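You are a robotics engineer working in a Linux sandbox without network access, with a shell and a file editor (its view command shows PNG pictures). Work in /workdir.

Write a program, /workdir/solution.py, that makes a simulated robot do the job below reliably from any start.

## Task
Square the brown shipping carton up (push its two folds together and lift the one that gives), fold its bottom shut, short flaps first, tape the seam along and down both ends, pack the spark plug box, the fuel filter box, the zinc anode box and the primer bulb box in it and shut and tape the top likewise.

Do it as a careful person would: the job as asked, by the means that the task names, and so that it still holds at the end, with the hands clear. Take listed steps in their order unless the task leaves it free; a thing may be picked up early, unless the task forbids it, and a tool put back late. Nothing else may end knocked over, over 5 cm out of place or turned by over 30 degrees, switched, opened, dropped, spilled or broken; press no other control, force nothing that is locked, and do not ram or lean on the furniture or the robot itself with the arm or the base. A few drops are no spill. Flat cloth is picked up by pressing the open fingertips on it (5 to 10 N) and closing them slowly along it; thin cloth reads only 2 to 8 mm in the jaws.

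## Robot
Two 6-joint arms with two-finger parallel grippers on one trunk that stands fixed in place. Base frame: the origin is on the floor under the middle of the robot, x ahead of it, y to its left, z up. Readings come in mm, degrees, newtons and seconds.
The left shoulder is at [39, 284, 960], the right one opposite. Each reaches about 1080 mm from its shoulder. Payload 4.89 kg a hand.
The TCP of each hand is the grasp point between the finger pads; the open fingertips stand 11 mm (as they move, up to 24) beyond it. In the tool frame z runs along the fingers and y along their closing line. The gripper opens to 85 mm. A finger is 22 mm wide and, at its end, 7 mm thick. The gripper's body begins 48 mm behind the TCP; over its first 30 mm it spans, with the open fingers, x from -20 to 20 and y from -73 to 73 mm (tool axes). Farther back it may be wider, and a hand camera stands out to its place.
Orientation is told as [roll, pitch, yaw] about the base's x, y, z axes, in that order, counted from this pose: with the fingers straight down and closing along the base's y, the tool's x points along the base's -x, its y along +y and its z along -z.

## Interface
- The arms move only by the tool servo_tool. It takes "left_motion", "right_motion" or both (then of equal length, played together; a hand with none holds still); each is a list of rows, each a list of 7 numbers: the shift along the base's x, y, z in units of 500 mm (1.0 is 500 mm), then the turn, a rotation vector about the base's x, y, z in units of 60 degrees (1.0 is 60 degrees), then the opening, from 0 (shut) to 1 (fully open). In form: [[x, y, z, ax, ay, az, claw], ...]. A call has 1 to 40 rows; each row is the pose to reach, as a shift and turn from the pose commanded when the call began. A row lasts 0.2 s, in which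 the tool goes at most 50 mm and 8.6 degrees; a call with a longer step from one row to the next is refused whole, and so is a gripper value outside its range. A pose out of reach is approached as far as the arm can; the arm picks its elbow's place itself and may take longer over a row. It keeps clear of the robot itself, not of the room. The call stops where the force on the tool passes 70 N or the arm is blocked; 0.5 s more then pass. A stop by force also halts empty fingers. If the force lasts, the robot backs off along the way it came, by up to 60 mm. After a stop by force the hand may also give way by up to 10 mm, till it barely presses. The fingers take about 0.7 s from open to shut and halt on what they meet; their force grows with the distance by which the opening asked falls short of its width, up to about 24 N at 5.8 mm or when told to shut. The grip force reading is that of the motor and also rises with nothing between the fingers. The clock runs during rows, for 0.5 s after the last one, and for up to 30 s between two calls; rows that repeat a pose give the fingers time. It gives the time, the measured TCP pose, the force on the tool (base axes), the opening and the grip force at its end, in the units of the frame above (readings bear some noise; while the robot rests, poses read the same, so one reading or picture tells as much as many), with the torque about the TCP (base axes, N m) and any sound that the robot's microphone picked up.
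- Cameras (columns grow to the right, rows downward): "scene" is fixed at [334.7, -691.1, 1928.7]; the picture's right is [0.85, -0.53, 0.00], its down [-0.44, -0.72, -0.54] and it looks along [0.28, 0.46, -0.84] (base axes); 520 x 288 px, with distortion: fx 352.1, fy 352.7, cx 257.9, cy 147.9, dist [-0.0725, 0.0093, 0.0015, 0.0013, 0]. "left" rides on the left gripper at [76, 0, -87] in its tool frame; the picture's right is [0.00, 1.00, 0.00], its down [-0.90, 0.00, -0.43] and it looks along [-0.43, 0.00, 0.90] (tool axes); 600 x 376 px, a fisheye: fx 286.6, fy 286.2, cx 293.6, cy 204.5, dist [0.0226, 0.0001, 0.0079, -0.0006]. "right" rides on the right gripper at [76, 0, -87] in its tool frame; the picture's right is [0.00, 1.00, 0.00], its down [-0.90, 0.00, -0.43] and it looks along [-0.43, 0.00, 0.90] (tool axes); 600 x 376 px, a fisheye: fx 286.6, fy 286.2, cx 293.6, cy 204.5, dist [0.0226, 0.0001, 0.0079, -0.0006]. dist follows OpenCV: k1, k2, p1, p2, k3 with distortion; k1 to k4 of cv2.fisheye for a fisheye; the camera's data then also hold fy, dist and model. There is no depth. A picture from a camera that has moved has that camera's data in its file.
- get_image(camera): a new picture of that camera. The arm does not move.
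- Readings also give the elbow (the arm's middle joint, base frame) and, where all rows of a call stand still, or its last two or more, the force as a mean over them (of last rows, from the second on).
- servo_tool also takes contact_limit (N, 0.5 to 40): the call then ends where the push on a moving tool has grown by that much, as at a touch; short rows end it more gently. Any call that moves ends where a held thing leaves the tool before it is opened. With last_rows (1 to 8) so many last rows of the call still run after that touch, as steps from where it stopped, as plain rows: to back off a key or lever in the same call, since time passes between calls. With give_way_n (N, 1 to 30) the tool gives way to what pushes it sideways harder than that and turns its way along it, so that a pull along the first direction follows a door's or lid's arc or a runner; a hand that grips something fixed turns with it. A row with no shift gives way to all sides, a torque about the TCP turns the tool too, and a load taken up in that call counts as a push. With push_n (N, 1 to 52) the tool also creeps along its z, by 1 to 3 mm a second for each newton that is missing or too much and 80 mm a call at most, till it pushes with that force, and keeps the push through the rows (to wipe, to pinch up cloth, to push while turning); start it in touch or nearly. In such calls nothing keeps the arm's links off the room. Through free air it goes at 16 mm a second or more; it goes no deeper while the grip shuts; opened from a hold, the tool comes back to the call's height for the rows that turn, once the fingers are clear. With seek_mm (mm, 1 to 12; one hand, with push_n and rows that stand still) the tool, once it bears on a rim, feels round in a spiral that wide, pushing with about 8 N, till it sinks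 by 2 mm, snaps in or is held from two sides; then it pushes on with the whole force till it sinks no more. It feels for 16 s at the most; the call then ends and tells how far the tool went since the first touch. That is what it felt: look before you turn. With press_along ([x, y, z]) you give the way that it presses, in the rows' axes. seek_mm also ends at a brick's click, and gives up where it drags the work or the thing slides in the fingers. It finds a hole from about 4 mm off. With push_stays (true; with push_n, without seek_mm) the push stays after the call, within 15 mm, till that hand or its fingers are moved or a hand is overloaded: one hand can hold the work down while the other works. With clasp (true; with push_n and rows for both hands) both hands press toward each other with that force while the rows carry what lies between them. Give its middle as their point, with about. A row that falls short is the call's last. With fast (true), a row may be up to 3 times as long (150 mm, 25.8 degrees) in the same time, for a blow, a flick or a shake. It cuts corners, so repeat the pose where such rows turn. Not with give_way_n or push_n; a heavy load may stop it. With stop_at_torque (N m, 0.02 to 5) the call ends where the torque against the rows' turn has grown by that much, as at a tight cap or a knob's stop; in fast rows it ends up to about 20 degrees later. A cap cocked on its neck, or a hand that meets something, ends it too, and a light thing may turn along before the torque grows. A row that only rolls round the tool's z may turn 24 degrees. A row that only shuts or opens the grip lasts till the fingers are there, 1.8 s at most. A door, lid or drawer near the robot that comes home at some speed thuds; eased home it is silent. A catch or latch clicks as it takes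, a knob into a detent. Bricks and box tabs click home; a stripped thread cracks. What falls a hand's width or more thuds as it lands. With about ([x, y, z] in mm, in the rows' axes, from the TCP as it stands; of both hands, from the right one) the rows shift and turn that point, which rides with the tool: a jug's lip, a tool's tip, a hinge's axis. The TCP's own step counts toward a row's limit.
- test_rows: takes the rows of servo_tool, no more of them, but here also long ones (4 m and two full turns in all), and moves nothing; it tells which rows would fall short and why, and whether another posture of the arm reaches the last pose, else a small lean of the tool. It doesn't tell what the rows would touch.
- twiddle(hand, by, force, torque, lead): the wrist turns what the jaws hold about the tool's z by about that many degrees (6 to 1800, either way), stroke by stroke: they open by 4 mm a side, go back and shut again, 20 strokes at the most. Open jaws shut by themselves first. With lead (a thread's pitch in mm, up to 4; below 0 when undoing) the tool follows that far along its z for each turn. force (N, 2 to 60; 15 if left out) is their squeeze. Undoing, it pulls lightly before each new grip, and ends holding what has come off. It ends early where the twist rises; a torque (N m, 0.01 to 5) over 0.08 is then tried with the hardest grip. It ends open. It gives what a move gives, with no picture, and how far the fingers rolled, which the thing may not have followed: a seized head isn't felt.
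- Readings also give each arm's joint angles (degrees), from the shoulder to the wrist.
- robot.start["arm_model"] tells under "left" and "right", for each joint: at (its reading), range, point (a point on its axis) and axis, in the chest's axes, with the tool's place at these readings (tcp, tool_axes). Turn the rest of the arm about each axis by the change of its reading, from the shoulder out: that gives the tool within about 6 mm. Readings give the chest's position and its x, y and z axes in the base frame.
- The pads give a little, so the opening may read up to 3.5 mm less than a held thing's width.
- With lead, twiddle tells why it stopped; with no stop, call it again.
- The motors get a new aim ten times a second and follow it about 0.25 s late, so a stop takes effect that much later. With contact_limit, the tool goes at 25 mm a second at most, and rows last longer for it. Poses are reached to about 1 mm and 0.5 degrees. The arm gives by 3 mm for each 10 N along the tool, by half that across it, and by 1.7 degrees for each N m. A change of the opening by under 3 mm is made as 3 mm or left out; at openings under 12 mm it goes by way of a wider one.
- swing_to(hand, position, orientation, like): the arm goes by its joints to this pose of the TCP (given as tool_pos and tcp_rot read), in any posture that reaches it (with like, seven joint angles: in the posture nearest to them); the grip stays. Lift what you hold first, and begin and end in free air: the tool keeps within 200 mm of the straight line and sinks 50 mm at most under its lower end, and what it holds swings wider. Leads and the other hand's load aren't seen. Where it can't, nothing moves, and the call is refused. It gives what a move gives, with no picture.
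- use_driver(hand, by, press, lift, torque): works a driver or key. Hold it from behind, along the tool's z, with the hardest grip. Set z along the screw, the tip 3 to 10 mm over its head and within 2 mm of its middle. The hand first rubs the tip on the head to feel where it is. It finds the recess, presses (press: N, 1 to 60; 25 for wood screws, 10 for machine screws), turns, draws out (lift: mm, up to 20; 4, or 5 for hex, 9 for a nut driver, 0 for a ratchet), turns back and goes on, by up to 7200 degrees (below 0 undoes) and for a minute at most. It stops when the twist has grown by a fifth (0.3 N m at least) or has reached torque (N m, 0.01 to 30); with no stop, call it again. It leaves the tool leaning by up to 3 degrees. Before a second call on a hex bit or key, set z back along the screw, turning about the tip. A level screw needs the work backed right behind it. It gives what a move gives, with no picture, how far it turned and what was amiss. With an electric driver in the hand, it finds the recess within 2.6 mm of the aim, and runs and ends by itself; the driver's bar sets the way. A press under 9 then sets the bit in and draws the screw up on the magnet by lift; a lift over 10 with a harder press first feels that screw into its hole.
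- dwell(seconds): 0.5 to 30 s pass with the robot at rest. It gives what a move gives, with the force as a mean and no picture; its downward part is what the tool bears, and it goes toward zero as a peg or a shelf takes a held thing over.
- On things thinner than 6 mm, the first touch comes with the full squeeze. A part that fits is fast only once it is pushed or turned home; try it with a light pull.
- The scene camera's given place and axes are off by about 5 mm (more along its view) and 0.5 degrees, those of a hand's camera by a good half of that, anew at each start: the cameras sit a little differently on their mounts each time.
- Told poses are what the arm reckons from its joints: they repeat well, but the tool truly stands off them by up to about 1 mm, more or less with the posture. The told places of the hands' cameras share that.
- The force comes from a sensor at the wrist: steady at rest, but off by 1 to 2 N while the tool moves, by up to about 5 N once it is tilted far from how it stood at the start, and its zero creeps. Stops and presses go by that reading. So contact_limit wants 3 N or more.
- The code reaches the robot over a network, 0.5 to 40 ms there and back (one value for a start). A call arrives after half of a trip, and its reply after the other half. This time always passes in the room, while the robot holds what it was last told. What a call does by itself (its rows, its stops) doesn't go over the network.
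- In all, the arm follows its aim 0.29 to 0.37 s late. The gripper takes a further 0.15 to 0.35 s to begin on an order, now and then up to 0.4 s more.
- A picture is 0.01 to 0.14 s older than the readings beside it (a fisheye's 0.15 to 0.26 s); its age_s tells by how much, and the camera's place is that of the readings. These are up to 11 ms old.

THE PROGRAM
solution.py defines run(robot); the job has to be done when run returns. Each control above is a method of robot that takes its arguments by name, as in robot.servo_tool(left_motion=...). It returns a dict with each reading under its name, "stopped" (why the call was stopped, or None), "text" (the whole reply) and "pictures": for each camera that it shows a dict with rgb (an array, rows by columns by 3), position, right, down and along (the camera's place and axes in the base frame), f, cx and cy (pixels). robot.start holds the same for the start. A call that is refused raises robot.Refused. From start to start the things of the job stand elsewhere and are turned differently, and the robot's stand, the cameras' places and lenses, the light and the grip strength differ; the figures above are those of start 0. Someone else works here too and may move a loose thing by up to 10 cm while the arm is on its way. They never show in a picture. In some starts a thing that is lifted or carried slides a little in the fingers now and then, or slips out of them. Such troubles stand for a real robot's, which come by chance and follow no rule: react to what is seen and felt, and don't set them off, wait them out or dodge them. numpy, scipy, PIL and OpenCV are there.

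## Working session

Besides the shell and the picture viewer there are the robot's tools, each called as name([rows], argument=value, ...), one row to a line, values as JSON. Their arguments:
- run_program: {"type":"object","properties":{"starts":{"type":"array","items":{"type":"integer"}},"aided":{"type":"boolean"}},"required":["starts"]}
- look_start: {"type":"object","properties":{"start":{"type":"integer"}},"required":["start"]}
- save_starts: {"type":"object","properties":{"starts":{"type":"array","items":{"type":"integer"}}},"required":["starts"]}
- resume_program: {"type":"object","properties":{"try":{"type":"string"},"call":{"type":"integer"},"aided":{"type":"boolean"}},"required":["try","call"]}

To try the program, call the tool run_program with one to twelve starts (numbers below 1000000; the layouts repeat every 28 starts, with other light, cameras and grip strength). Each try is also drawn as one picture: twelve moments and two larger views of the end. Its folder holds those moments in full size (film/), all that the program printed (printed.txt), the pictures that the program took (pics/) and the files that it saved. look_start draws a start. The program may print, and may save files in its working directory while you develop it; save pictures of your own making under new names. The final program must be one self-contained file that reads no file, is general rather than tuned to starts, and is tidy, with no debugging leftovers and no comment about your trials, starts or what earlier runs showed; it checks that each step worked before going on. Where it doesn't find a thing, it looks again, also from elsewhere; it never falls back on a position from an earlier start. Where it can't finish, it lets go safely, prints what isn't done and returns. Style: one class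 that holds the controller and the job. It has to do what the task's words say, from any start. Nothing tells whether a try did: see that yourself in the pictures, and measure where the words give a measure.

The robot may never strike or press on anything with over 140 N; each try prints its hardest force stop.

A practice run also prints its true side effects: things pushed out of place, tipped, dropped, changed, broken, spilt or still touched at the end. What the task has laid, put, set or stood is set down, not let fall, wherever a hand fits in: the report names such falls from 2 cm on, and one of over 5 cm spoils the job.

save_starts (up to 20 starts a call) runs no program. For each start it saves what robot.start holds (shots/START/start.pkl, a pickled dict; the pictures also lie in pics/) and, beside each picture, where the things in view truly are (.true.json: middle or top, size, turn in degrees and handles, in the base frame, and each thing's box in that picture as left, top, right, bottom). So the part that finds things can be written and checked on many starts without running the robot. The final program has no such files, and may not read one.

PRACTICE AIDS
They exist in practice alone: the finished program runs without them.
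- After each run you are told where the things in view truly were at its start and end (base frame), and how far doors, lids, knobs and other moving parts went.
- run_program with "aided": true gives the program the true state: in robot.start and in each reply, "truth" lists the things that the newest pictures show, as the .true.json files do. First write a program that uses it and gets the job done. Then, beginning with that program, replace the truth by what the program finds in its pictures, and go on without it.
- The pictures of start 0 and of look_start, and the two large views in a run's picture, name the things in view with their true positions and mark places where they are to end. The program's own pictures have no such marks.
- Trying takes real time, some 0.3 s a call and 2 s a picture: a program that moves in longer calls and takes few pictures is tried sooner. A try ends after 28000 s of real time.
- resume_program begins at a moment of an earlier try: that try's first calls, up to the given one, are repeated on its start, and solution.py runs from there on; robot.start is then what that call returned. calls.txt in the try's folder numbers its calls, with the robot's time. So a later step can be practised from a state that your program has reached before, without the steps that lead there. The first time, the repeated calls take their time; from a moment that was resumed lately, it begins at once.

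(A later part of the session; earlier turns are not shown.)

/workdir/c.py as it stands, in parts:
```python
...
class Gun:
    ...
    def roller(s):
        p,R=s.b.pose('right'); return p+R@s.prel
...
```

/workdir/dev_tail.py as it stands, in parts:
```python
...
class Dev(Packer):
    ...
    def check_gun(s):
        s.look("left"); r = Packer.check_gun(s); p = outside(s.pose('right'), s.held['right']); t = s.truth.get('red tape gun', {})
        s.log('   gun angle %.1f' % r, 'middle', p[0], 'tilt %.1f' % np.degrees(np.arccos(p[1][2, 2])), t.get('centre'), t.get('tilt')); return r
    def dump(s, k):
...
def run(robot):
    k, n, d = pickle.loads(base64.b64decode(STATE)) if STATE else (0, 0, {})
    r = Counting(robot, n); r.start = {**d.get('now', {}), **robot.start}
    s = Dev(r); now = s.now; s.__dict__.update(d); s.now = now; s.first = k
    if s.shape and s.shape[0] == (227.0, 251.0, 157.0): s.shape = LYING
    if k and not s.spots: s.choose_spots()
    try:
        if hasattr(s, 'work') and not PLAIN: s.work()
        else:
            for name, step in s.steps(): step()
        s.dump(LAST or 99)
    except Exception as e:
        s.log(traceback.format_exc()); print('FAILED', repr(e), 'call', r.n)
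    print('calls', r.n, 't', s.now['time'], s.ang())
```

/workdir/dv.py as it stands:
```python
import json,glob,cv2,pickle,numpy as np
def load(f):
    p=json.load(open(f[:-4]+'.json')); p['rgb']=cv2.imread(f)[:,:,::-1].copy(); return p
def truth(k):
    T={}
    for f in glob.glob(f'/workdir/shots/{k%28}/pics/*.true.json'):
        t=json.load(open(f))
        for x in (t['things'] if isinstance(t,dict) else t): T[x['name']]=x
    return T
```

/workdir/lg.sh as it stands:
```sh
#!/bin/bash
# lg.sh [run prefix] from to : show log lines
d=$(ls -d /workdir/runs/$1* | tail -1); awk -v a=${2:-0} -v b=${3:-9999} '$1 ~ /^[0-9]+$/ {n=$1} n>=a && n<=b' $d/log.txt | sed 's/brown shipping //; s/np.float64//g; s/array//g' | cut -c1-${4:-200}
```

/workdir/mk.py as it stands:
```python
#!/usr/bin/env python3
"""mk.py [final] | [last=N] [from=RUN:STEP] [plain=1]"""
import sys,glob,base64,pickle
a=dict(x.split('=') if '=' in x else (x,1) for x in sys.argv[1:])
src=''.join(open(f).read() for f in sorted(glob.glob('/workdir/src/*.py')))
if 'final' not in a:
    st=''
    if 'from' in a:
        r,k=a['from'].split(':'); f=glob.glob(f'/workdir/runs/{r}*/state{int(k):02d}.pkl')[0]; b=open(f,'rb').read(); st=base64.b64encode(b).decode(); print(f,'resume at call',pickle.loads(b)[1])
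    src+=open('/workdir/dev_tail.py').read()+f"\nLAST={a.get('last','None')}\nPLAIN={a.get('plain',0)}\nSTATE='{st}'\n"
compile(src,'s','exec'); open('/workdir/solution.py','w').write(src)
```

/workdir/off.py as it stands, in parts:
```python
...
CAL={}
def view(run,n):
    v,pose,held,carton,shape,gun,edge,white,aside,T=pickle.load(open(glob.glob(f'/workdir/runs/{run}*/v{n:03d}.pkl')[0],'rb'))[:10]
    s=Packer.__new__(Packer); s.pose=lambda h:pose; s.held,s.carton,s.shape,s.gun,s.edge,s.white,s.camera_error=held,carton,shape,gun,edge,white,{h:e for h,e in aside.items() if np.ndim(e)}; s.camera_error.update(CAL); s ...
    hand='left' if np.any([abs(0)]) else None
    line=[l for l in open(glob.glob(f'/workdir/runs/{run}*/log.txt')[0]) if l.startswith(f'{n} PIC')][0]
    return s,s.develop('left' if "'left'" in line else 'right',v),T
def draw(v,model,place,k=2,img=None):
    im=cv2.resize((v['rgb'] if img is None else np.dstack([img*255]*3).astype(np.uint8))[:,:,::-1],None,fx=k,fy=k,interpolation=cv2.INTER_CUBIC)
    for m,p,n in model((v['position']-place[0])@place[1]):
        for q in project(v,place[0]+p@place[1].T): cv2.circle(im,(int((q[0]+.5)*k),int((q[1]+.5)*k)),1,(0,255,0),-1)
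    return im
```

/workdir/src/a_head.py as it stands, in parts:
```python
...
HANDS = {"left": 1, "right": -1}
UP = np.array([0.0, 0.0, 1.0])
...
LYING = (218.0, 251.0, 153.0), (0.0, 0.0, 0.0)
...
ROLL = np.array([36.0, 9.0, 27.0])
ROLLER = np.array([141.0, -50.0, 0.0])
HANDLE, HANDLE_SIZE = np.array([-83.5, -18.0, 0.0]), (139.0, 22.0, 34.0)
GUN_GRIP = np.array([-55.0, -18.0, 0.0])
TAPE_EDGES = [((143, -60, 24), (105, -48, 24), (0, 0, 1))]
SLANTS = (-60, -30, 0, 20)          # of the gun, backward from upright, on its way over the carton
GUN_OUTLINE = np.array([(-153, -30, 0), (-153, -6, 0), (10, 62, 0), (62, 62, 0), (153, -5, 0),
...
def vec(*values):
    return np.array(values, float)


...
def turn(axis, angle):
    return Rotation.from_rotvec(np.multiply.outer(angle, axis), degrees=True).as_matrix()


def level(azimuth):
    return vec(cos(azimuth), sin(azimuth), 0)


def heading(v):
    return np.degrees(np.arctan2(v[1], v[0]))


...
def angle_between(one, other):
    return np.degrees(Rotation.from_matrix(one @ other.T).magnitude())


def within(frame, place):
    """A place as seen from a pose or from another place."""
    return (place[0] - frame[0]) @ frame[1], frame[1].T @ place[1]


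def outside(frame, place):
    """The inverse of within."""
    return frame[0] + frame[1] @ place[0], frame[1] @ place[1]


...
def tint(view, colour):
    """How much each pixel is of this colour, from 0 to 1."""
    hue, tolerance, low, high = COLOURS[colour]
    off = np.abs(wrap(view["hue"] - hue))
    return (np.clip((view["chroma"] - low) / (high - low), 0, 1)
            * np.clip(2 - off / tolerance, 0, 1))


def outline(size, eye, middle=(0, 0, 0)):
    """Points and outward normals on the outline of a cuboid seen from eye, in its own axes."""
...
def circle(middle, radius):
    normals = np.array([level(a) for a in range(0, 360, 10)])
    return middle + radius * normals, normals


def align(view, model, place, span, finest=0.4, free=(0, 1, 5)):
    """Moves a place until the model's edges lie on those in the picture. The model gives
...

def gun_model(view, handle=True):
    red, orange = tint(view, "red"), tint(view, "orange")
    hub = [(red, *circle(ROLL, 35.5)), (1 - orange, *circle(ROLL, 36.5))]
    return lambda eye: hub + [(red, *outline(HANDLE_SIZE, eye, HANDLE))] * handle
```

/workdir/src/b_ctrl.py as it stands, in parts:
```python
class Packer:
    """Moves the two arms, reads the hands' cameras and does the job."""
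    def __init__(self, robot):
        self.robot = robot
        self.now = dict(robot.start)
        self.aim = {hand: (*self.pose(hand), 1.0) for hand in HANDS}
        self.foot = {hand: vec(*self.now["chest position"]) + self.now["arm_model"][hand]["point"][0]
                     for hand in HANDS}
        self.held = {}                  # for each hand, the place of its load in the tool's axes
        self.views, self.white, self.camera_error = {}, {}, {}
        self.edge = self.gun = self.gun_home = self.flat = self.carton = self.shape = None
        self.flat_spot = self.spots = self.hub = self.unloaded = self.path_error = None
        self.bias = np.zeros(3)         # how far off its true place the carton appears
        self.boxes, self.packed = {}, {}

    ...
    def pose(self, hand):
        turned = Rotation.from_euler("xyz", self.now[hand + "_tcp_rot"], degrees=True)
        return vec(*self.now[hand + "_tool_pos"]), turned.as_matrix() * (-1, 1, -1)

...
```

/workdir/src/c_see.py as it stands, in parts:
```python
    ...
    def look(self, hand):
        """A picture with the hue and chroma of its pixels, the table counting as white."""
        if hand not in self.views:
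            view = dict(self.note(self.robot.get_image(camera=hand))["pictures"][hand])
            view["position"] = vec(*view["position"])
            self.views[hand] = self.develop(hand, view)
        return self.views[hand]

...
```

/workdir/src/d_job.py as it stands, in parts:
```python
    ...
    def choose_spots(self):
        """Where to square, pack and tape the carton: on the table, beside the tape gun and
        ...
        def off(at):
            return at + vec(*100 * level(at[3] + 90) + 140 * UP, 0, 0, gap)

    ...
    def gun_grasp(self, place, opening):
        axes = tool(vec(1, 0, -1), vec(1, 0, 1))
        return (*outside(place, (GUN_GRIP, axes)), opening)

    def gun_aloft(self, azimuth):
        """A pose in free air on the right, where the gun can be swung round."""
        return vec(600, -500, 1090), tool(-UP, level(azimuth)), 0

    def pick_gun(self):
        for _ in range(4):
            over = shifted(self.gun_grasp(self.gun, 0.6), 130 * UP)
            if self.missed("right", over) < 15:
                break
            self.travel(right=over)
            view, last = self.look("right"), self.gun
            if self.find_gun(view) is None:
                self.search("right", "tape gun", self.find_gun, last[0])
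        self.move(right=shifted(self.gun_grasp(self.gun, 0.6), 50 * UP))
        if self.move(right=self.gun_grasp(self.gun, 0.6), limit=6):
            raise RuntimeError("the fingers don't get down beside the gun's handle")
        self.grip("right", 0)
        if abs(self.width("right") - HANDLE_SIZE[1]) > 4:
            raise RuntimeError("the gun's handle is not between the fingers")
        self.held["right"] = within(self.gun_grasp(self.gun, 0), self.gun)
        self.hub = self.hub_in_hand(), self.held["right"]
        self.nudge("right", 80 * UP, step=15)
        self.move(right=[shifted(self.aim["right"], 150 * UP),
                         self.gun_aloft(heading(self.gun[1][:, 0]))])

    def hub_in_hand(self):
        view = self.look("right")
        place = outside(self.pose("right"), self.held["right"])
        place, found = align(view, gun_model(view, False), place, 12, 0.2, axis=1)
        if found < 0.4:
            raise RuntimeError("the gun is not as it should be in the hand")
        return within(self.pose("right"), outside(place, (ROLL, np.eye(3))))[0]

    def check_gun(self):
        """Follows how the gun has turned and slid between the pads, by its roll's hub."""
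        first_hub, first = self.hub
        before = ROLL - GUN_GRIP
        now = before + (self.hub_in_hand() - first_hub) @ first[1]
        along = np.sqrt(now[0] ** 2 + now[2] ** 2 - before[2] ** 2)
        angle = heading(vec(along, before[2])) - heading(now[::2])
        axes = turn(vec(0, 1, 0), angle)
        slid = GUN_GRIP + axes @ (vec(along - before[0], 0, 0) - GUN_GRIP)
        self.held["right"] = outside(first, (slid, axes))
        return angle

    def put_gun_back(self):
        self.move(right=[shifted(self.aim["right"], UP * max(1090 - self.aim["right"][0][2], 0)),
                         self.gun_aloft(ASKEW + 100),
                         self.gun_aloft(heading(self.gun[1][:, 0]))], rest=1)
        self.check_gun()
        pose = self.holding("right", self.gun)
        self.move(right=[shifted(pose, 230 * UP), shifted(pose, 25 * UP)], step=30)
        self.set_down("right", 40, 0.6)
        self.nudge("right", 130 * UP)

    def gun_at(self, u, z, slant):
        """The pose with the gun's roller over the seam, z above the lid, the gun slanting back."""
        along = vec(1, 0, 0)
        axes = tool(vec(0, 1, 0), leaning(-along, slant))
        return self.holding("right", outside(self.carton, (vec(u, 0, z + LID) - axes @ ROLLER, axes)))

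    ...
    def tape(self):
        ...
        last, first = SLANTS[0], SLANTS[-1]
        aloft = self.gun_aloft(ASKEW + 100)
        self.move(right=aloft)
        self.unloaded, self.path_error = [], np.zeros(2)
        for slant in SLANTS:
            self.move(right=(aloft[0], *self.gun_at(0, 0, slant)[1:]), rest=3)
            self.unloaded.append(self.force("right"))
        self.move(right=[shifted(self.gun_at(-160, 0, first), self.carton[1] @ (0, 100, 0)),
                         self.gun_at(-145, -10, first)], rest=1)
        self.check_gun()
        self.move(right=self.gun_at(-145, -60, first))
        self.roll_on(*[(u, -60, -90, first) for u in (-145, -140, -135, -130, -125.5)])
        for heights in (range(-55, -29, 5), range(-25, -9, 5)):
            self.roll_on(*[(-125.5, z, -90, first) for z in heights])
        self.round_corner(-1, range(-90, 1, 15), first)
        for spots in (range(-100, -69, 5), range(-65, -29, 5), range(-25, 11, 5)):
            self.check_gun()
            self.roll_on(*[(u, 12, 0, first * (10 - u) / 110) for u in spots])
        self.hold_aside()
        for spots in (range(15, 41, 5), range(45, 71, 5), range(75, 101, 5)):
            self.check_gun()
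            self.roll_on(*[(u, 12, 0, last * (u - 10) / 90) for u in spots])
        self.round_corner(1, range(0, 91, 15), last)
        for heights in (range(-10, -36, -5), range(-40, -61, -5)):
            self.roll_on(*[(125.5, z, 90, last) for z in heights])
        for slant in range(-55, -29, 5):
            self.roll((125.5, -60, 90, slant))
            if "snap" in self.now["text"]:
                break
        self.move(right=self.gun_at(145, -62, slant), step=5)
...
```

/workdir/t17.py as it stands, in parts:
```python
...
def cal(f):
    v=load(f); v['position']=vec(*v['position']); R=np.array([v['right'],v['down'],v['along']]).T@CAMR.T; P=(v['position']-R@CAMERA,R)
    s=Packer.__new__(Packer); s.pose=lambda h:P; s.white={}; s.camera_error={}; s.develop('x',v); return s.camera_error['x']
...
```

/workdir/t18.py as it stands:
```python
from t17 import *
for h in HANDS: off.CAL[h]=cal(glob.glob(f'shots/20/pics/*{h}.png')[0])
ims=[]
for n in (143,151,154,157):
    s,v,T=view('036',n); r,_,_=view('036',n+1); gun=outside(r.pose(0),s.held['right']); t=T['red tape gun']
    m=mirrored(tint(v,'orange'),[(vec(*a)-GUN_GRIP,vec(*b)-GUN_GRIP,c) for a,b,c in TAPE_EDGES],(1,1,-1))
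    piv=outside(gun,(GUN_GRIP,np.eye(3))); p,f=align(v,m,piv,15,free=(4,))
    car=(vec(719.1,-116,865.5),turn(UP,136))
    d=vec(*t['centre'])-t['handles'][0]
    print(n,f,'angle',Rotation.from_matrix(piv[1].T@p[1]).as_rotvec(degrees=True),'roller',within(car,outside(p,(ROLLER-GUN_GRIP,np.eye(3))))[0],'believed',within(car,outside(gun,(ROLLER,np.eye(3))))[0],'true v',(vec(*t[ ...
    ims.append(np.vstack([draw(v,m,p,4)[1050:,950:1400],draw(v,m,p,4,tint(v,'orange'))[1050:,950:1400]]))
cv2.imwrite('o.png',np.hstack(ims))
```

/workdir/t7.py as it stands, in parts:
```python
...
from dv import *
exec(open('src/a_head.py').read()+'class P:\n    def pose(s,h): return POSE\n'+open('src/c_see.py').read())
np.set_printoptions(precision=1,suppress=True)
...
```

```bash
cd /workdir && cat t17.py | head -40; ls runs | tail -8; python3 t18.py; ./lg.sh 036 134 200 170
```

```text
from off import *
import off
from dv import load
CAMR=np.array([[0,1,0],[-.9026,0,-.4304],[-.4304,0,.9026]]).T
def cal(f):
    v=load(f); v['position']=vec(*v['position']); R=np.array([v['right'],v['down'],v['along']]).T@CAMR.T; P=(v['position']-R@CAMERA,R)
    s=Packer.__new__(Packer); s.pose=lambda h:P; s.white={}; s.camera_error={}; s.develop('x',v); return s.camera_error['x']
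if __name__=='__main__':
    E=np.array([cal(glob.glob(f'shots/{k}/pics/*{h}.png')[0])@CAMR for k in range(28) for h in HANDS]); print(E.mean(0),E.std(0)); print(E[:,2])
    for k in (1,4,5,9,10,13,23,24): print(k,*[cal(f'runs/028_start{k}/pics/{n}.png')@CAMR-E[2*k+i] for i,n in enumerate(('002_left','003_right'))])
    for h in HANDS: off.CAL[h]=cal(glob.glob(f'shots/20/pics/*{h}.png')[0])
    for n in (93,101,128,196,204,212,214,216,230,232,143,151,157):
        s,v,T=view('036',n); brown=tint(v,'brown'); o=[]
        for d in ((0,0,0),(3,3,0),(3,3,3),(5,3,3),(5,5,5)):
            sz=vec(*s.shape[0])-d
            m=cuboid(brown,sz,s.shape[1]); p,f=align(v,m,s.carton,30); o.append('%.2f %s %.1f'%(f,p[0][:2],heading(p[1][:,0])))
        print(n,*o,sep=' | ')
029_start20
030_start20
031_start20
032_start20
033_start20
034_start20
035_start20
036_start20
143 0.55 angle [-0.  -0.9 -0. ] roller [-148.4   -0.2   45. ] believed [-148.4   -3.1   45. ] true v -2.1019785473921933
151 0.45 angle [ 0.  -3.7  0. ] roller [-115.6    9.9   68.8] believed [-115.6   -2.6   68.4] true v 2.8571943558394612
154 0.45 angle [-0.  -2.5 -0. ] roller [-75.    5.5  69.7] believed [-75.   -3.1  69.5] true v 1.772702428583696
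157 0.4 angle [-0.  -2.3 -0. ] roller [-34.5   4.6  70.6] believed [-34.5  -3.1  70.4] true v 1.8360210415528455
134 PIC ['right'] pick_gun:959>hub_in_hand:965
135 t287 go:1153>pick_gun:960 L 673,-67,942 F 1.3,1.8,11.0 g50 R 739,-482,848 F -2.0,0.0,-6.2 g22 | 666,-171,866 -44.0 90 W90 B90,90,90,90 T0,-0,2,1  
136 t291 go:1153>pick_gun:961 L 673,-67,942 F 1.3,2.0,11.2 g50 R 600,-499,1089 F -0.1,-0.3,-3.8 g22 | 666,-171,866 -44.0 90 W90 B90,90,90,90 T0,-0,2,1  
== step 7 call 136 t 290.8
-- tape the bottom
137 t297 go:1153>tape:1044 L 673,-67,942 F 2.0,1.8,10.3 g50 R 600,-500,1089 F -0.7,-0.3,-5.0 g22 | 666,-171,866 -44.0 90 W90 B90,90,90,90 T0,-0,2,1  
138 t301 go:1153>tape:1047 L 673,-67,942 F 1.5,1.8,11.0 g50 R 600,-500,1090 F -1.4,0.7,-6.9 g22 | 666,-171,866 -44.0 90 W90 B90,90,90,90 T0,-0,2,0  
139 t303 go:1153>tape:1047 L 673,-67,942 F 1.6,1.8,11.0 g50 R 600,-500,1090 F -1.9,0.3,-7.0 g22 | 666,-171,866 -44.0 90 W90 B90,90,90,90 T0,-0,2,0  
140 t305 go:1153>tape:1047 L 673,-67,942 F 1.5,1.4,10.9 g50 R 600,-500,1090 F -1.0,-0.9,-6.5 g22 | 666,-171,866 -44.0 90 W90 B90,90,90,90 T0,-0,2,0  
141 t307 go:1153>tape:1047 L 673,-67,942 F 1.6,1.8,10.9 g50 R 600,-500,1091 F -1.0,-1.1,-6.9 g22 | 666,-171,866 -44.0 90 W90 B90,90,90,90 T0,-0,2,0  
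142 t310 go:1153>tape:1049 L 673,-67,942 F 1.7,0.8,10.7 g50 R 897,-285,1084 F -1.2,-1.8,-6.8 g22 | 666,-171,866 -44.0 90 W90 B90,90,90,90 T0,-0,2,0  
143 PIC ['left'] tape:1051>check_gun:1142
144 PIC ['right'] check_gun:976>hub_in_hand:965
   gun angle 1.9 middle [ 897.6 -282.6 1026.7] tilt 91.9 [895.0, -282.0, 1023.0] 90
145 t311 go:1153>tape:1052 L 673,-67,942 F 1.1,1.6,11.2 g50 R 897,-285,1033 F -0.8,-1.3,-6.0 g22 | 666,-171,866 -44.0 90 W90 B90,90,90,90 T0,-0,2,0  
146 t313 roll_on:1025>roll:1019 L 673,-67,942 F 1.1,1.7,10.9 g50 R 879,-268,1036 F 1.4,-4.4,-5.9 g22 | 666,-171,866 -44.0 90 W90 B90,90,90,90 T0,-0,2,0  
147 t315 roll_on:1025>roll:1019 L 673,-67,942 F 1.0,2.0,10.9 g50 R 880,-268,1066 F 1.4,-3.8,-7.2 g22 | 666,-171,866 -44.0 90 W90 B90,90,90,90 T0,-0,2,0  
148 t317 roll_on:1025>roll:1019 L 673,-67,942 F 0.8,2.2,11.4 g50 R 879,-268,1086 F 1.8,-4.2,-7.2 g22 | 666,-171,866 -44.0 90 W90 B90,90,90,90 T0,-0,2,0 heard: rip 
149 t320 roll_on:1025>roll:1019 L 673,-67,942 F 1.6,1.7,10.8 g50 R 873,-262,1108 F -1.0,-1.3,-6.2 g22 | 666,-171,866 -44.0 90 W90 B90,90,90,90 T0,-0,2,0  
150 t321 roll_on:1025>roll:1019 L 673,-67,941 F 1.7,1.7,10.8 g50 R 873,-262,1106 F -0.5,-2.0,-4.3 g22 | 666,-171,866 -44.0 90 W90 B90,90,90,90 T0,-0,2,0  
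151 PIC ['left'] tape:1058>check_gun:1142
152 PIC ['right'] check_gun:976>hub_in_hand:965
   gun angle 1.5 middle [ 871.8 -261.2 1049.9] tilt 89.8 [870.0, -260.0, 1046.0] 88
153 t324 roll_on:1025>roll:1019 L 673,-67,941 F 1.9,1.6,10.2 g50 R 833,-223,1115 F -0.6,-1.9,-0.7 g22 | 666,-171,866 -44.0 90 W90 B90,90,90,90 T0,-0,2,0 heard: rip, rip 
154 PIC ['left'] tape:1058>check_gun:1142
155 PIC ['right'] check_gun:976>hub_in_hand:965
   gun angle 1.6 middle [ 835.6 -225.7 1058.6] tilt 90.2 [834.0, -225.0, 1054.0] 89
156 t326 roll_on:1025>roll:1019 L 673,-67,941 F 1.7,1.6,10.3 g50 R 787,-178,1124 F -1.4,-2.0,-2.9 g22 | 666,-171,866 -44.0 90 W90 B90,90,90,90 T0,-0,2,0 heard: rip 
157 PIC ['left'] tape:1058>check_gun:1142
158 PIC ['right'] check_gun:976>hub_in_hand:965
   gun angle 1.0 middle [ 794.3 -185.8 1069.3] tilt 89.6 [793.0, -185.0, 1064.0] 88
159 t329 roll_on:1025>roll:1019 L 673,-67,941 F 1.9,1.8,10.4 g50 R 740,-132,1130 F -1.5,-0.9,-4.2 g22 | 666,-171,866 -44.0 90 W90 B90,90,90,90 T0,-0,2,0 heard: rip 
160 t330 roll_on:1025>roll:1019 L 673,-67,941 F 1.6,1.4,10.3 g50 R 740,-132,1130 F -1.4,-1.2,-3.5 g22 | 666,-171,866 -44.0 90 W90 B90,90,90,90 T0,-0,2,0  
161 t334 tape:1060>hold_aside:1004 L 740,-35,949 F 1.0,-1.1,0.4 g0 R 740,-133,1130 F -1.7,-0.8,-2.6 g22 | 666,-171,866 -44.0 90 W90 B90,90,90,90 T0,-0,2,0 heard: rip 
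162 t336 tape:1060>hold_aside:1007 L 740,-35,942 F 0.6,-0.9,5.7 g0 R 740,-133,1130 F -1.7,-0.7,-2.5 g22 | 666,-171,866 -44.0 90 W90 B90,90,90,90 T0,-0,2,0  
163 t337 hold_aside:1008>press:373 L 740,-35,942 F -0.3,-0.7,10.9 g0 R 740,-132,1130 F -1.4,-0.7,-2.7 g22 | 666,-171,866 -44.0 90 W90 B90,90,90,90 T0,-0,2,0  
164 t338 hold_aside:1008>press:373 L 740,-35,942 F -0.4,-1.0,11.8 g0 R 740,-132,1130 F -1.7,-0.7,-3.1 g22 | 666,-171,866 -44.0 90 W90 B90,90,90,90 T0,-0,2,0  
165 t339 hold_aside:1008>press:373 L 740,-35,942 F -0.7,-0.6,13.6 g0 R 740,-132,1130 F -1.4,-0.7,-2.9 g22 | 666,-171,866 -44.0 90 W90 B90,90,90,90 T0,-0,2,0  
166 PIC ['left'] tape:1062>check_gun:1142
167 PIC ['right'] check_gun:976>hub_in_hand:965
   gun angle 0.8 middle [ 752.8 -144.9 1077.1] tilt 89.9 [752.0, -145.0, 1072.0] 89
168 t342 roll_on:1025>roll:1019 L 740,-35,942 F -0.2,1.0,13.3 g0 R 668,-62,1129 F -1.1,-1.2,-0.1 g22 | 666,-171,866 -44.0 90 W90 B90,90,90,90 T0,-0,2,1 heard: rip, rip 
169 t343 roll_on:1025>roll:1019 L 740,-35,942 F -0.5,1.0,13.5 g0 R 667,-62,1129 F -1.2,-1.3,-2.0 g22 | 666,-171,866 -44.0 90 W90 B90,90,90,90 T0,-0,2,1  
170 PIC ['left'] tape:1062>check_gun:1142
171 PIC ['right'] check_gun:976>hub_in_hand:965
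   gun angle 0.3 middle [ 692.1  -86.7 1086.3] tilt 89.9 [693.0, -88.0, 1081.0] 89
172 t345 roll_on:1025>roll:1019 L 740,-35,942 F -0.1,1.0,13.6 g0 R 600,5,1104 F -1.4,-0.3,-1.1 g22 | 666,-171,866 -44.0 90 W90 B90,90,90,90 T0,-0,2,1 heard: rip 
173 PIC ['left'] tape:1062>check_gun:1142
174 PIC ['right'] check_gun:976>hub_in_hand:965
   gun angle -0.5 middle [ 633.   -29.  1075.6] tilt 89.4 [636.0, -31.0, 1071.0] 90
175 t348 roll_on:1025>roll:1019 L 740,-35,942 F -0.6,0.9,13.4 g0 R 541,62,1058 F -1.2,-0.1,-3.0 g22 | 666,-171,866 -44.0 90 W90 B90,90,90,90 T0,-0,2,1 heard: rip 
176 t350 roll_on:1025>roll:1019 L 740,-35,942 F 0.1,0.7,13.3 g0 R 523,80,1050 F -4.3,3.2,-0.5 g22 | 666,-171,866 -44.0 90 W90 B90,90,90,90 T0,-0,2,1  
177 t352 roll_on:1025>roll:1019 L 740,-35,942 F 1.5,-1.4,13.0 g0 R 524,78,1018 F -2.6,1.4,-7.1 g22 | 669,-173,866 -43.0 90 W90 B90,90,90,90 T0,-0,2,-0 heard: rip 
178 t354 roll_on:1025>roll:1019 L 740,-35,942 F 1.4,-1.4,13.2 g0 R 525,77,1018 F -5.1,3.8,-5.8 g22 | 669,-173,866 -43.0 90 W90 B90,90,90,90 T0,-0,2,-0 heard: rip 
179 t356 roll_on:1025>roll:1019 L 740,-35,942 F 1.7,-1.4,13.1 g0 R 525,78,993 F -4.0,2.5,-6.2 g22 | 669,-173,866 -43.0 90 W90 B90,90,90,90 T0,-0,2,-0 heard: rip 
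180 t357 tape:1068>roll:1019 L 740,-35,942 F 1.8,-1.5,13.0 g0 R 534,69,1005 F -5.2,3.3,-6.4 g22 | 669,-173,866 -43.0 90 W90 B90,90,90,90 T0,-0,2,-0  
181 t358 tape:1068>roll:1019 L 740,-35,942 F 1.6,-1.6,13.1 g0 R 543,60,1017 F -3.4,2.9,-6.9 g22 | 669,-173,866 -43.0 90 W90 B90,90,90,90 T0,-0,2,-0  
182 t360 tape:1068>roll:1019 L 740,-35,942 F 1.8,-1.8,13.4 g0 R 553,49,1028 F -3.7,1.8,-6.9 g22 | 669,-173,866 -43.0 90 W90 B90,90,90,90 T0,-0,2,-0  
183 t361 tape:1068>roll:1019 L 740,-35,942 F 1.6,-1.4,12.9 g0 R 563,40,1037 F -5.3,3.8,-6.3 g22 | 669,-173,866 -43.0 90 W90 B90,90,90,90 T0,-0,2,-0 heard: snap 
184 t362 go:1153>tape:1071 L 740,-35,942 F 1.4,-1.6,13.1 g0 R 549,54,1027 F -1.4,0.0,-6.5 g22 | 669,-173,866 -43.0 90 W90 B90,90,90,90 T0,-0,2,-0  
185 t367 go:1153>tape:1072 L 740,-35,942 F 0.6,-0.6,13.7 g0 R 746,-139,1194 F -1.6,-0.3,-6.6 g22 | 669,-173,866 -43.0 90 W90 B90,90,90,90 T0,-0,2,-0  
186 t370 go:1153>tape:1073 L 740,-35,942 F 1.0,-0.2,13.4 g0 R 600,-500,1090 F 0.0,0.1,-4.2 g22 | 669,-173,866 -43.0 90 W90 B90,90,90,90 T0,-0,2,0  
187 t374 go:1153>tape:1074 L 628,400,1184 F 0.8,0.4,-0.7 g85 R 600,-500,1090 F 0.1,0.3,-4.2 g22 | 669,-173,866 -43.0 90 W90 B90,90,90,90 T0,-0,2,0  
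== step 8 call 187 t 374.3
-- put the gun back
188 t382 go:1153>put_gun_back:985 L 628,400,1184 F 0.8,0.5,-0.9 g85 R 600,-500,1090 F 0.3,-0.3,-4.9 g22 | 669,-173,866 -43.0 90 W90 B90,90,90,90 T0,-0,2,0  
189 PIC ['left'] put_gun_back:988>check_gun:1142
190 PIC ['right'] check_gun:976>hub_in_hand:965
   gun angle 0.0 middle [ 638.5 -475.7 1047.8] tilt 45.2 [641.0, -476.0, 1044.0] 45
191 t385 go:1153>put_gun_back:990 L 628,400,1184 F 0.4,0.7,-0.9 g85 R 736,-482,794 F -1.8,-0.6,-5.9 g22 | 669,-173,866 -43.0 90 W90 B90,90,90,90 T0,-0,1,0  
192 t388 set_down:698>lower:364 L 628,400,1184 F 0.7,0.6,-0.8 g85 R 736,-483,770 F -0.6,0.5,-3.3 g22 | 669,-173,866 -43.0 90 W90 B90,90,90,90 T0,-0,1,0  STOP stopped in r
193 t390 set_down:701>grip:360 L 628,400,1184 F 0.5,0.8,-0.7 g85 R 736,-483,770 F -0.7,-0.2,-1.5 g51 | 669,-173,866 -43.0 90 W90 B90,90,90,90 T0,-0,1,0  
194 t391 go:1153>put_gun_back:992 L 628,400,1184 F 0.5,0.8,-0.3 g85 R 736,-483,899 F -1.6,0.0,-1.2 g51 | 669,-173,866 -43.0 90 W90 B90,90,90,90 T0,-0,1,0  
== step 9 call 194 t 391.0
-- turn the carton back
195 t397 locate_carton:807>travel:379 L 628,400,1184 F 0.4,0.7,-0.4 g85 R 642,-116,1185 F 0.1,-0.3,0.0 g85 | 669,-173,866 -43.0 90 W90 B90,90,90,90 T0,-0,1,0  
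196 PIC ['right'] locate_carton:809>search:546
   carton (([ 722.8, -115.5,  865.5]), (136.3)) expected [ 724.5 -116.4  865.5] 669,-173,866 -43.0 90 W90 B90,90,90,90 T0,-0,1,0
197 t402 carry:846>travel:379 L 536,-80,987 F 1.6,2.0,-1.2 g55 R 767,-300,987 F 0.1,-1.7,-1.6 g55 | 669,-173,866 -43.0 90 W90 B90,90,90,90 T0,-0,1,0  
198 t404 go:1153>carry:847 L 605,-8,848 F 1.7,2.5,-1.3 g55 R 835,-227,847 F 1.4,-2.6,-1.1 g55 | 669,-173,866 -43.0 90 W90 B90,90,90,90 T0,-0,1,0  
199 t406 carry:849>sweep:828 L 624,-26,847 F -8.5,13.0,-1.7 g56 R 817,-212,849 F 11.3,-11.9,-2.5 g56 | 669,-173,867 -43.0 90 W90 B90,90,90,90 T0,-0,1,0  
200 t409 carry:853>sweep:828 L 720,-6,858 F 0.9,14.9,-1.0 g56 R 724,-275,859 F -0.4,-14.9,-2.1 g56 | 647,-142,877 -89.0 90 W90 B90,90,90,90 T0,-0,1,0  
```

View /workdir/o.png

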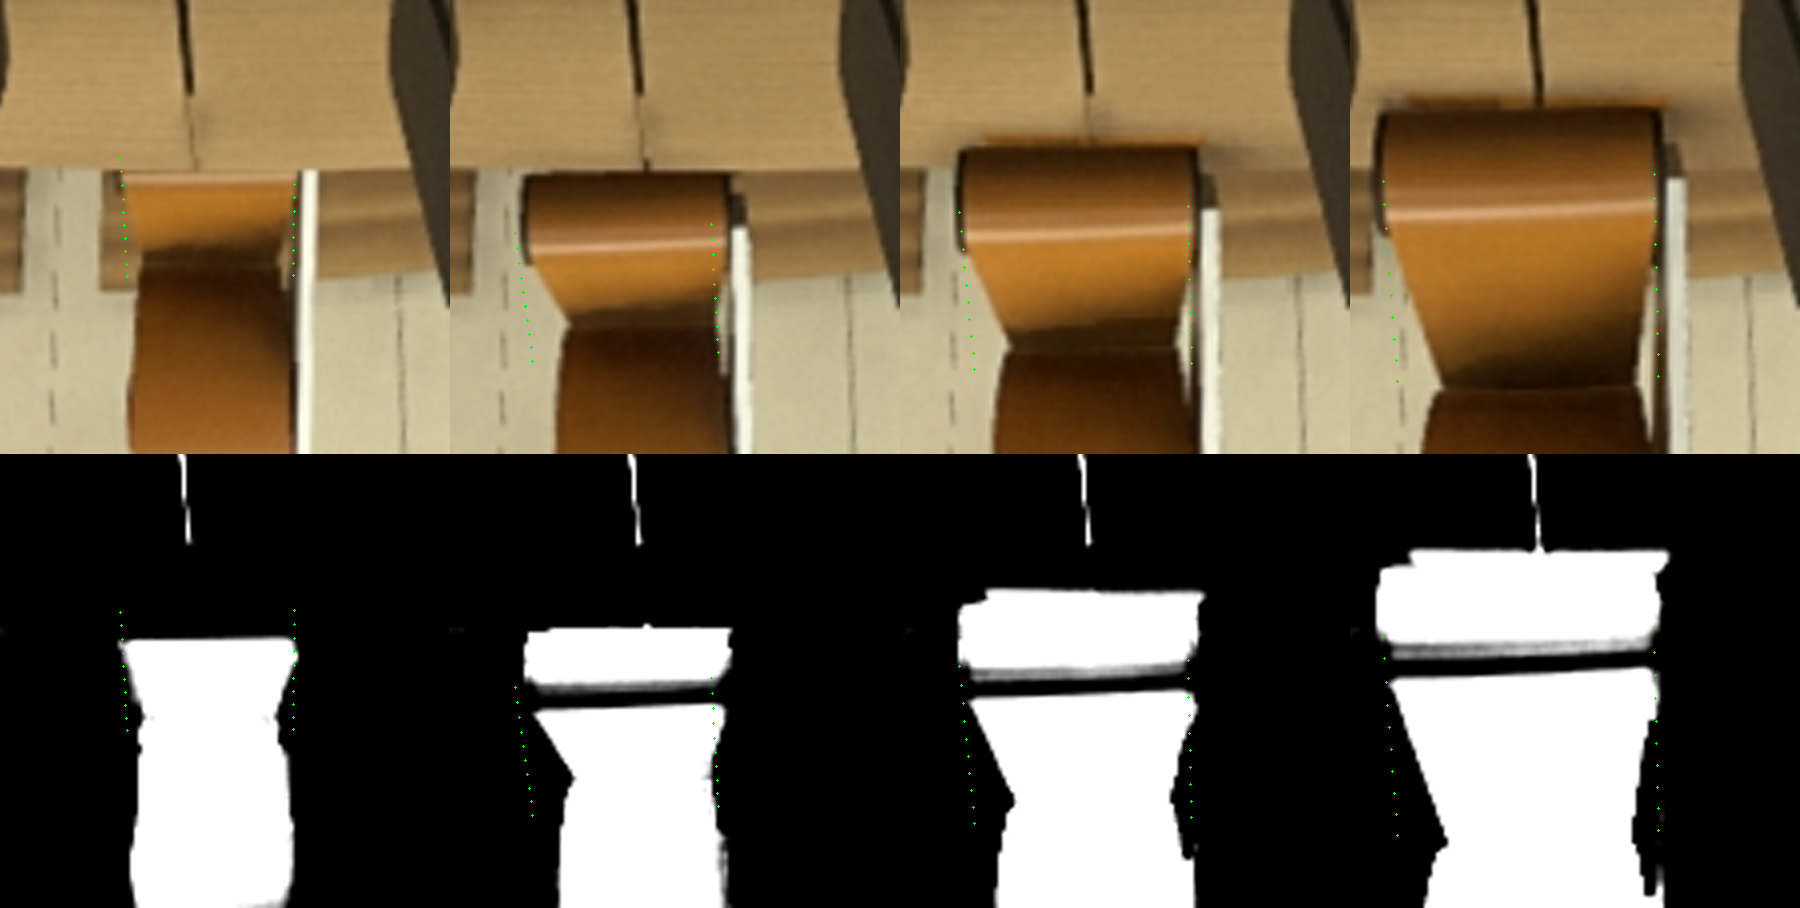

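```bash
cd /workdir && python3 - <<'E'
import re
p='src/a_head.py'; s=open(p).read()
s=s.replace("TAPE_EDGES = [((143, -60, 24), (105, -48, 24), (0, 0, 1))]\n","")
s=s[:s.index("def gun_model")]+'''def gun_model(view):
    red, orange = tint(view, "red"), tint(view, "orange")
    hub = [(red, *circle(ROLL, 35.5)), (1 - orange, *circle(ROLL, 36.5))]
    return lambda eye: hub + [(red, *outline(HANDLE_SIZE, eye, HANDLE))]


def roller_model(view):
    """The tape's two edges on the gun's roller, from the spot where the gun is held."""
    orange, middle = tint(view, "orange"), ROLLER - GUN_GRIP

    def edges(eye):
        arc = middle + 12 * np.array([level(heading(eye - middle) + a) for a in range(-70, 71, 7)])
        return [(orange, arc + 24 * side, np.tile(side, (len(arc), 1))) for side in (UP, -UP)]
    return edges
'''
open(p,'w').write(s)
E
cat > t18.py <<'E'
from t17 import *
for h in HANDS: off.CAL[h]=cal(glob.glob(f'shots/20/pics/*{h}.png')[0])
ims=[]
for n in (143,151,154,157,166,170,173):
    s,v,T=view('036',n); r,_,_=view('036',n+1); gun=outside(r.pose(0),s.held['right']); t=T['red tape gun']
    m=roller_model(v)
    piv=outside(gun,(GUN_GRIP,np.eye(3))); p,f=align(v,m,piv,20,free=(4,))
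    car=(vec(719.1,-116,865.5),turn(UP,136))
    d=vec(*t['centre'])-t['handles'][0]
    print(n,'%.2f'%f,'angle',Rotation.from_matrix(piv[1].T@p[1]).as_rotvec(degrees=True),'roller',within(car,outside(p,(ROLLER-GUN_GRIP,np.eye(3))))[0],'believed',within(car,outside(gun,(ROLLER,np.eye(3))))[0],'true v',(vec(*t['centre'])+d*141/88-car[0])@car[1][:,1], 'carton',within(car,s.carton)[0])
    ims.append(draw(v,m,p,4)[1050:,950:1400] if n<160 else draw(v,m,p,1))
cv2.imwrite('o.png',np.vstack([np.hstack(ims[:4]),np.hstack(ims[4:])]))
E
python3 t18.py
```

```text
143 0.24 angle [-0.  -0.8  0. ] roller [-148.4   -0.2   45. ] believed [-148.4   -3.1   45. ] true v -2.1019785473921933 carton [-4.2 -3.4  0. ]
151 0.81 angle [-0.  -2.6  0. ] roller [-115.6    6.2   68.6] believed [-115.6   -2.6   68.4] true v 2.8571943558394612 carton [-4.2 -3.4  0. ]
154 0.86 angle [-0.  -2.1  0. ] roller [-75.    4.2  69.6] believed [-75.   -3.1  69.5] true v 1.772702428583696 carton [-4.2 -3.4  0. ]
157 0.81 angle [ 0.  -2.2  0. ] roller [-34.5   4.5  70.6] believed [-34.5  -3.1  70.4] true v 1.8360210415528455 carton [-4.2 -3.4  0. ]
166 0.12 angle [-0.  -1.5  0. ] roller [ 6.4  1.8 70.6] believed [ 6.3 -3.4 70.5] true v 0.7467611107976488 carton [-4.2 -3.4  0. ]
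170 0.00 angle [-0.   2.4 -0. ] roller [ 38.8 -12.1  71.1] believed [38.7 -3.8 70.9] true v 1.5992567518331682 carton [-4.2 -3.4  0. ]
173 0.00 angle [0. 0. 0.] roller [69.2 -3.3 69.9] believed [69.2 -3.3 69.9] true v -1.3613605813969123 carton [-4.2 -3.4  0. ]
```

View /workdir/o.png

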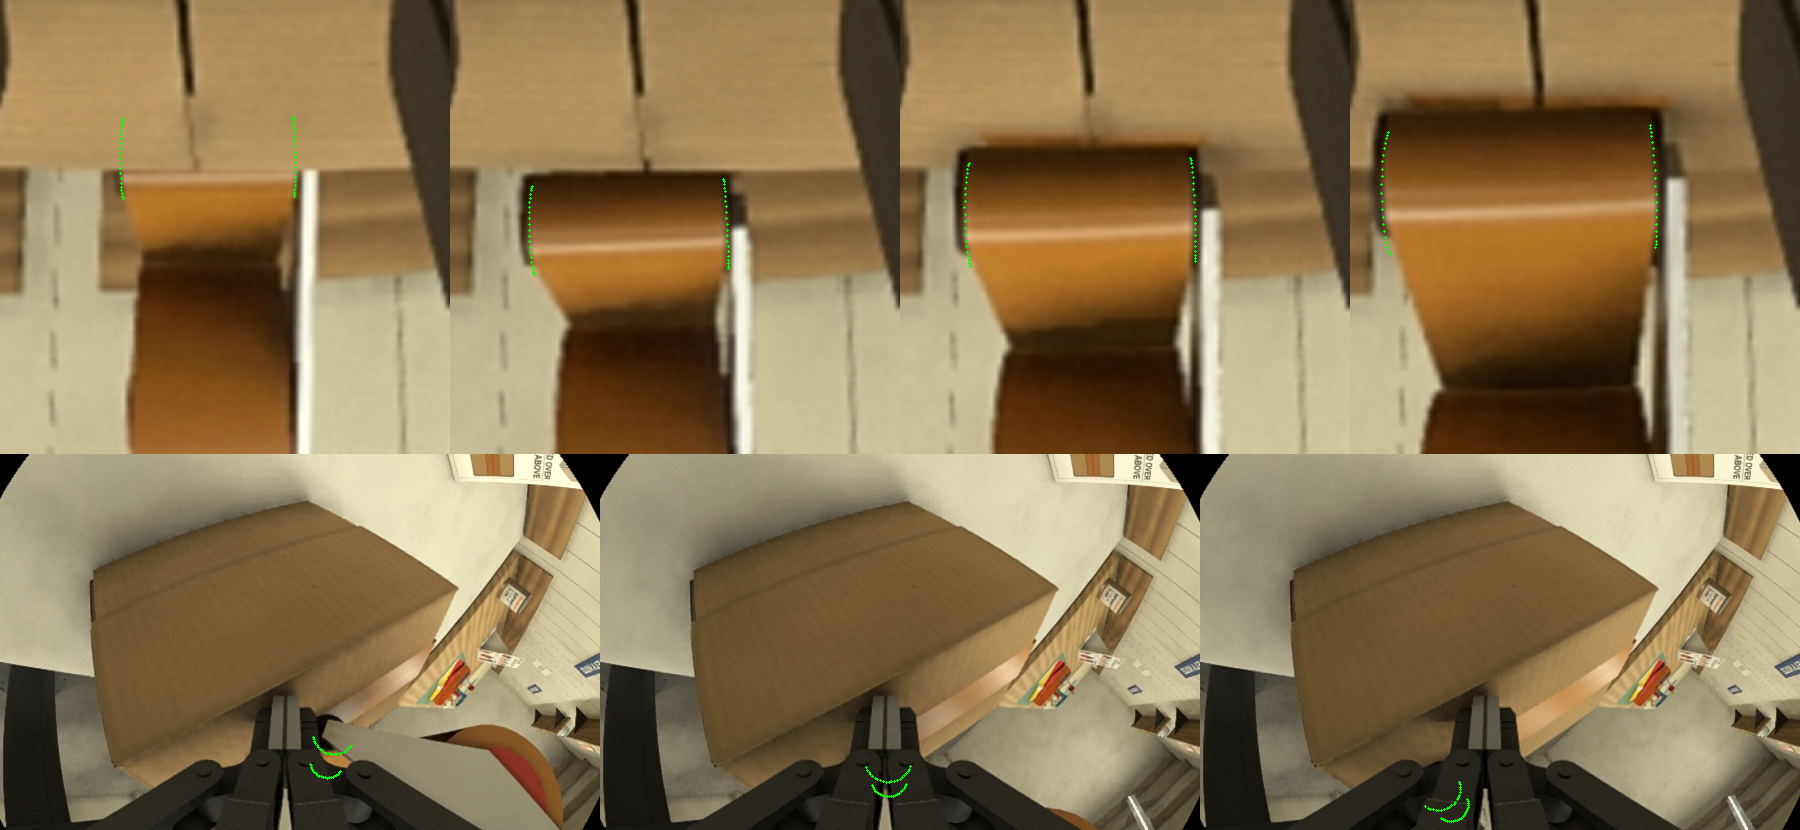

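```bash
cd /workdir && python3 - <<'E'
p='src/d_job.py'; s=open(p).read()
a=s.index("    def hub_in_hand"); b=s.index("    def put_gun_back")
s=s[:a]+'''    def check_gun(self):
        """Follows how the gun has turned between the pads, if the left camera sees its roller."""
        view, pose = self.look("left"), self.pose("right")
        held_at = outside(outside(pose, self.held["right"]), (GUN_GRIP, np.eye(3)))
        held_at, found = align(view, roller_model(view), held_at, 25, free=(4,))
        if found > 0.5:
            self.held["right"] = within(pose, outside(held_at, (-GUN_GRIP, np.eye(3))))
        return found > 0.5

'''+s[b:]
s=s.replace('''        self.hub = self.hub_in_hand(), self.held["right"]\n''','')
s=s.replace('''self.gun_aloft(heading(self.gun[1][:, 0]))], rest=1)
        self.check_gun()
''','''self.gun_aloft(heading(self.gun[1][:, 0]))])
''')
s=s.replace('''                         self.gun_at(-145, -10, first)], rest=1)
        self.check_gun()
''','''                         self.gun_at(-145, 15, first)], rest=2)
        if not self.check_gun():
            raise RuntimeError("the gun is not as it should be in the hand")
''')
s=s.replace('''        for spots in (range(15, 41, 5), range(45, 71, 5), range(75, 101, 5)):
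            self.check_gun()
''','''        for spots in (range(15, 41, 5), range(45, 71, 5), range(75, 101, 5)):
''')
open(p,'w').write(s)
p='src/b_ctrl.py'; s=open(p).read()
s=s.replace("self.spots = self.hub = self.unloaded","self.spots = self.unloaded")
open(p,'w').write(s)
p='dev_tail.py'; s=open(p).read()
s=s.replace('''s.look("left"); r = Packer.check_gun(s);''','''r = Packer.check_gun(s); a = angle_between(s.held['right'][1], within(s.gun_grasp(s.gun, 0), s.gun)[1]);''').replace("""'   gun angle %.1f' % r,""","""'   gun', r, 'angle %.1f' % a,""")
s=s.replace("    if s.shape and s.shape[0] == (227.0, 251.0, 157.0): s.shape = LYING\n    if k and not s.spots: s.choose_spots()\n","")
open(p,'w').write(s)
E
./mk.py
```

```text
(no output)
```

run_program(starts=[20], aided=true)

```text
start 20: the program ran to its end; ended at 96 s after 49 calls; force stops 0; side effects: none; picture: runs/037_start20/film.png
truly, at the start (base frame, mm): brown shipping carton middle [775.0, -45.0, 742.0], turned -90.0 degrees; spark plug box middle [653.0, 298.0, 754.0], turned 78.0 degrees; brown shipping carton inside top [730.0, -45.0, 818.0], turned -90.0 degrees; fuel filter box middle [782.0, 233.0, 760.0], turned -82.0 degrees; zinc anode box middle [946.0, 152.0, 755.0], turned -36.0 degrees; primer bulb box middle [643.0, 135.0, 761.0], turned 31.0 degrees; brown shipping carton back bottom flap middle [686.0, -195.0, 751.0], turned to 0.0 degrees (shut 90.0, open 0.0); brown shipping carton back wall middle [775.0, -195.0, 751.0], turned to 178.0 degrees (shut 90.0, open 0.0); brown shipping carton front bottom flap middle [686.0, -45.0, 742.0], turned to 0.0 degrees (shut 90.0, open 0.0); brown shipping carton left bottom flap middle [690.0, -10.0,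 748.0], turned to 0.0 degrees (shut 90.0, open 0.0); brown shipping carton back top flap middle [864.0, -195.0, 751.0], turned to 0.0 degrees (shut 90.0, open 0.0); brown shipping carton left wall middle [775.0, -10.0, 748.0], turned to 2.0 degrees (shut 90.0, open 0.0); red tape gun middle [794.0, -456.0, 769.0], turned 10.0 degrees; brown shipping carton front top flap middle [864.0, -45.0, 742.0], turned to 0.0 degrees (shut 90.0, open 0.0); brown shipping carton left top flap middle [860.0, -10.0, 748.0], turned to 0.0 degrees (shut 90.0, open 0.0)
truly, at the end (base frame, mm): spark plug box middle [648.0, 300.0, 754.0], turned 180.0 degrees; brown shipping carton inside top [730.0, -45.0, 818.0], turned -90.0 degrees; fuel filter box middle [829.0, 227.0, 760.0], turned -90.0 degrees; zinc anode box middle [1025.0, 178.0, 755.0], turned -23.0 degrees; primer bulb box middle [782.0, 345.0, 761.0], turned -180.0 degrees; brown shipping carton left top flap middle [860.0, -10.0, 748.0], turned to 0.0 degrees (shut 90.0, open 0.0); brown shipping carton front top flap middle [864.0, -45.0, 742.0], turned to 0.0 degrees (shut 90.0, open 0.0); brown shipping carton left wall middle [775.0, -10.0, 748.0], turned to 2.0 degrees (shut 90.0, open 0.0); brown shipping carton left bottom flap middle [690.0, -10.0, 748.0], turned to 0.0 degrees (shut 90.0, open 0.0); brown shipping carton front bottom flap middle [686.0, -45.0, 742.0], turned to 0.0 degrees (shut 90.0, open 0.0); carton leaflet middle [1159.0, -120.0, 873.0], turned -90.0 degrees; brown shipping carton back top flap middle [864.0, -195.0, 751.0], turned to 0.0 degrees (shut 90.0, open 0.0); brown shipping carton back wall middle [775.0, -195.0, 751.0], turned to 178.0 degrees (shut 90.0, open 0.0); brown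 shipping carton back bottom flap middle [686.0, -195.0, 751.0], turned to 0.0 degrees (shut 90.0, open 0.0); red tape gun middle [794.0, -456.0, 769.0], turned 10.0 degrees
truly, parts that move: brown shipping carton back bottom flap turns from 90 (shut) to 0 (open) degrees: 0 at the start, 0 to 0 on the way, 0 at the end; brown shipping carton back wall turns from 90 (shut) to 0 (open) degrees: 178 at the start, 178 to 178 on the way, 178 at the end; brown shipping carton front bottom flap turns from 90 (shut) to 0 (open) degrees: 0 at the start, 0 to 0 on the way, 0 at the end; brown shipping carton left bottom flap turns from 90 (shut) to 0 (open) degrees: 0 at the start, 0 to 0 on the way, 0 at the end; brown shipping carton back top flap turns from 90 (shut) to 0 (open) degrees: 0 at the start, 0 to 0 on the way, 0 at the end; brown shipping carton left wall turns from 90 (shut) to 0 (open) degrees: 2 at the start, 2 to 2 on the way, 2 at the end; brown shipping carton front top flap turns from 90 (shut) to 0 (open) degrees: 0 at the start, 0 to 0 on the way, 0 at the end; brown shipping carton left top flap turns from 90 (shut) to 0 (open) degrees: 0 at the start, 0 to 0 on the way, 0 at the end
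FAILED RuntimeError('there is nothing firm under the fingers') call 49
calls 49 t 95.6 775,-45,742 -90.0 0 W2 B0,-,0,0 T0,-,0,0
```

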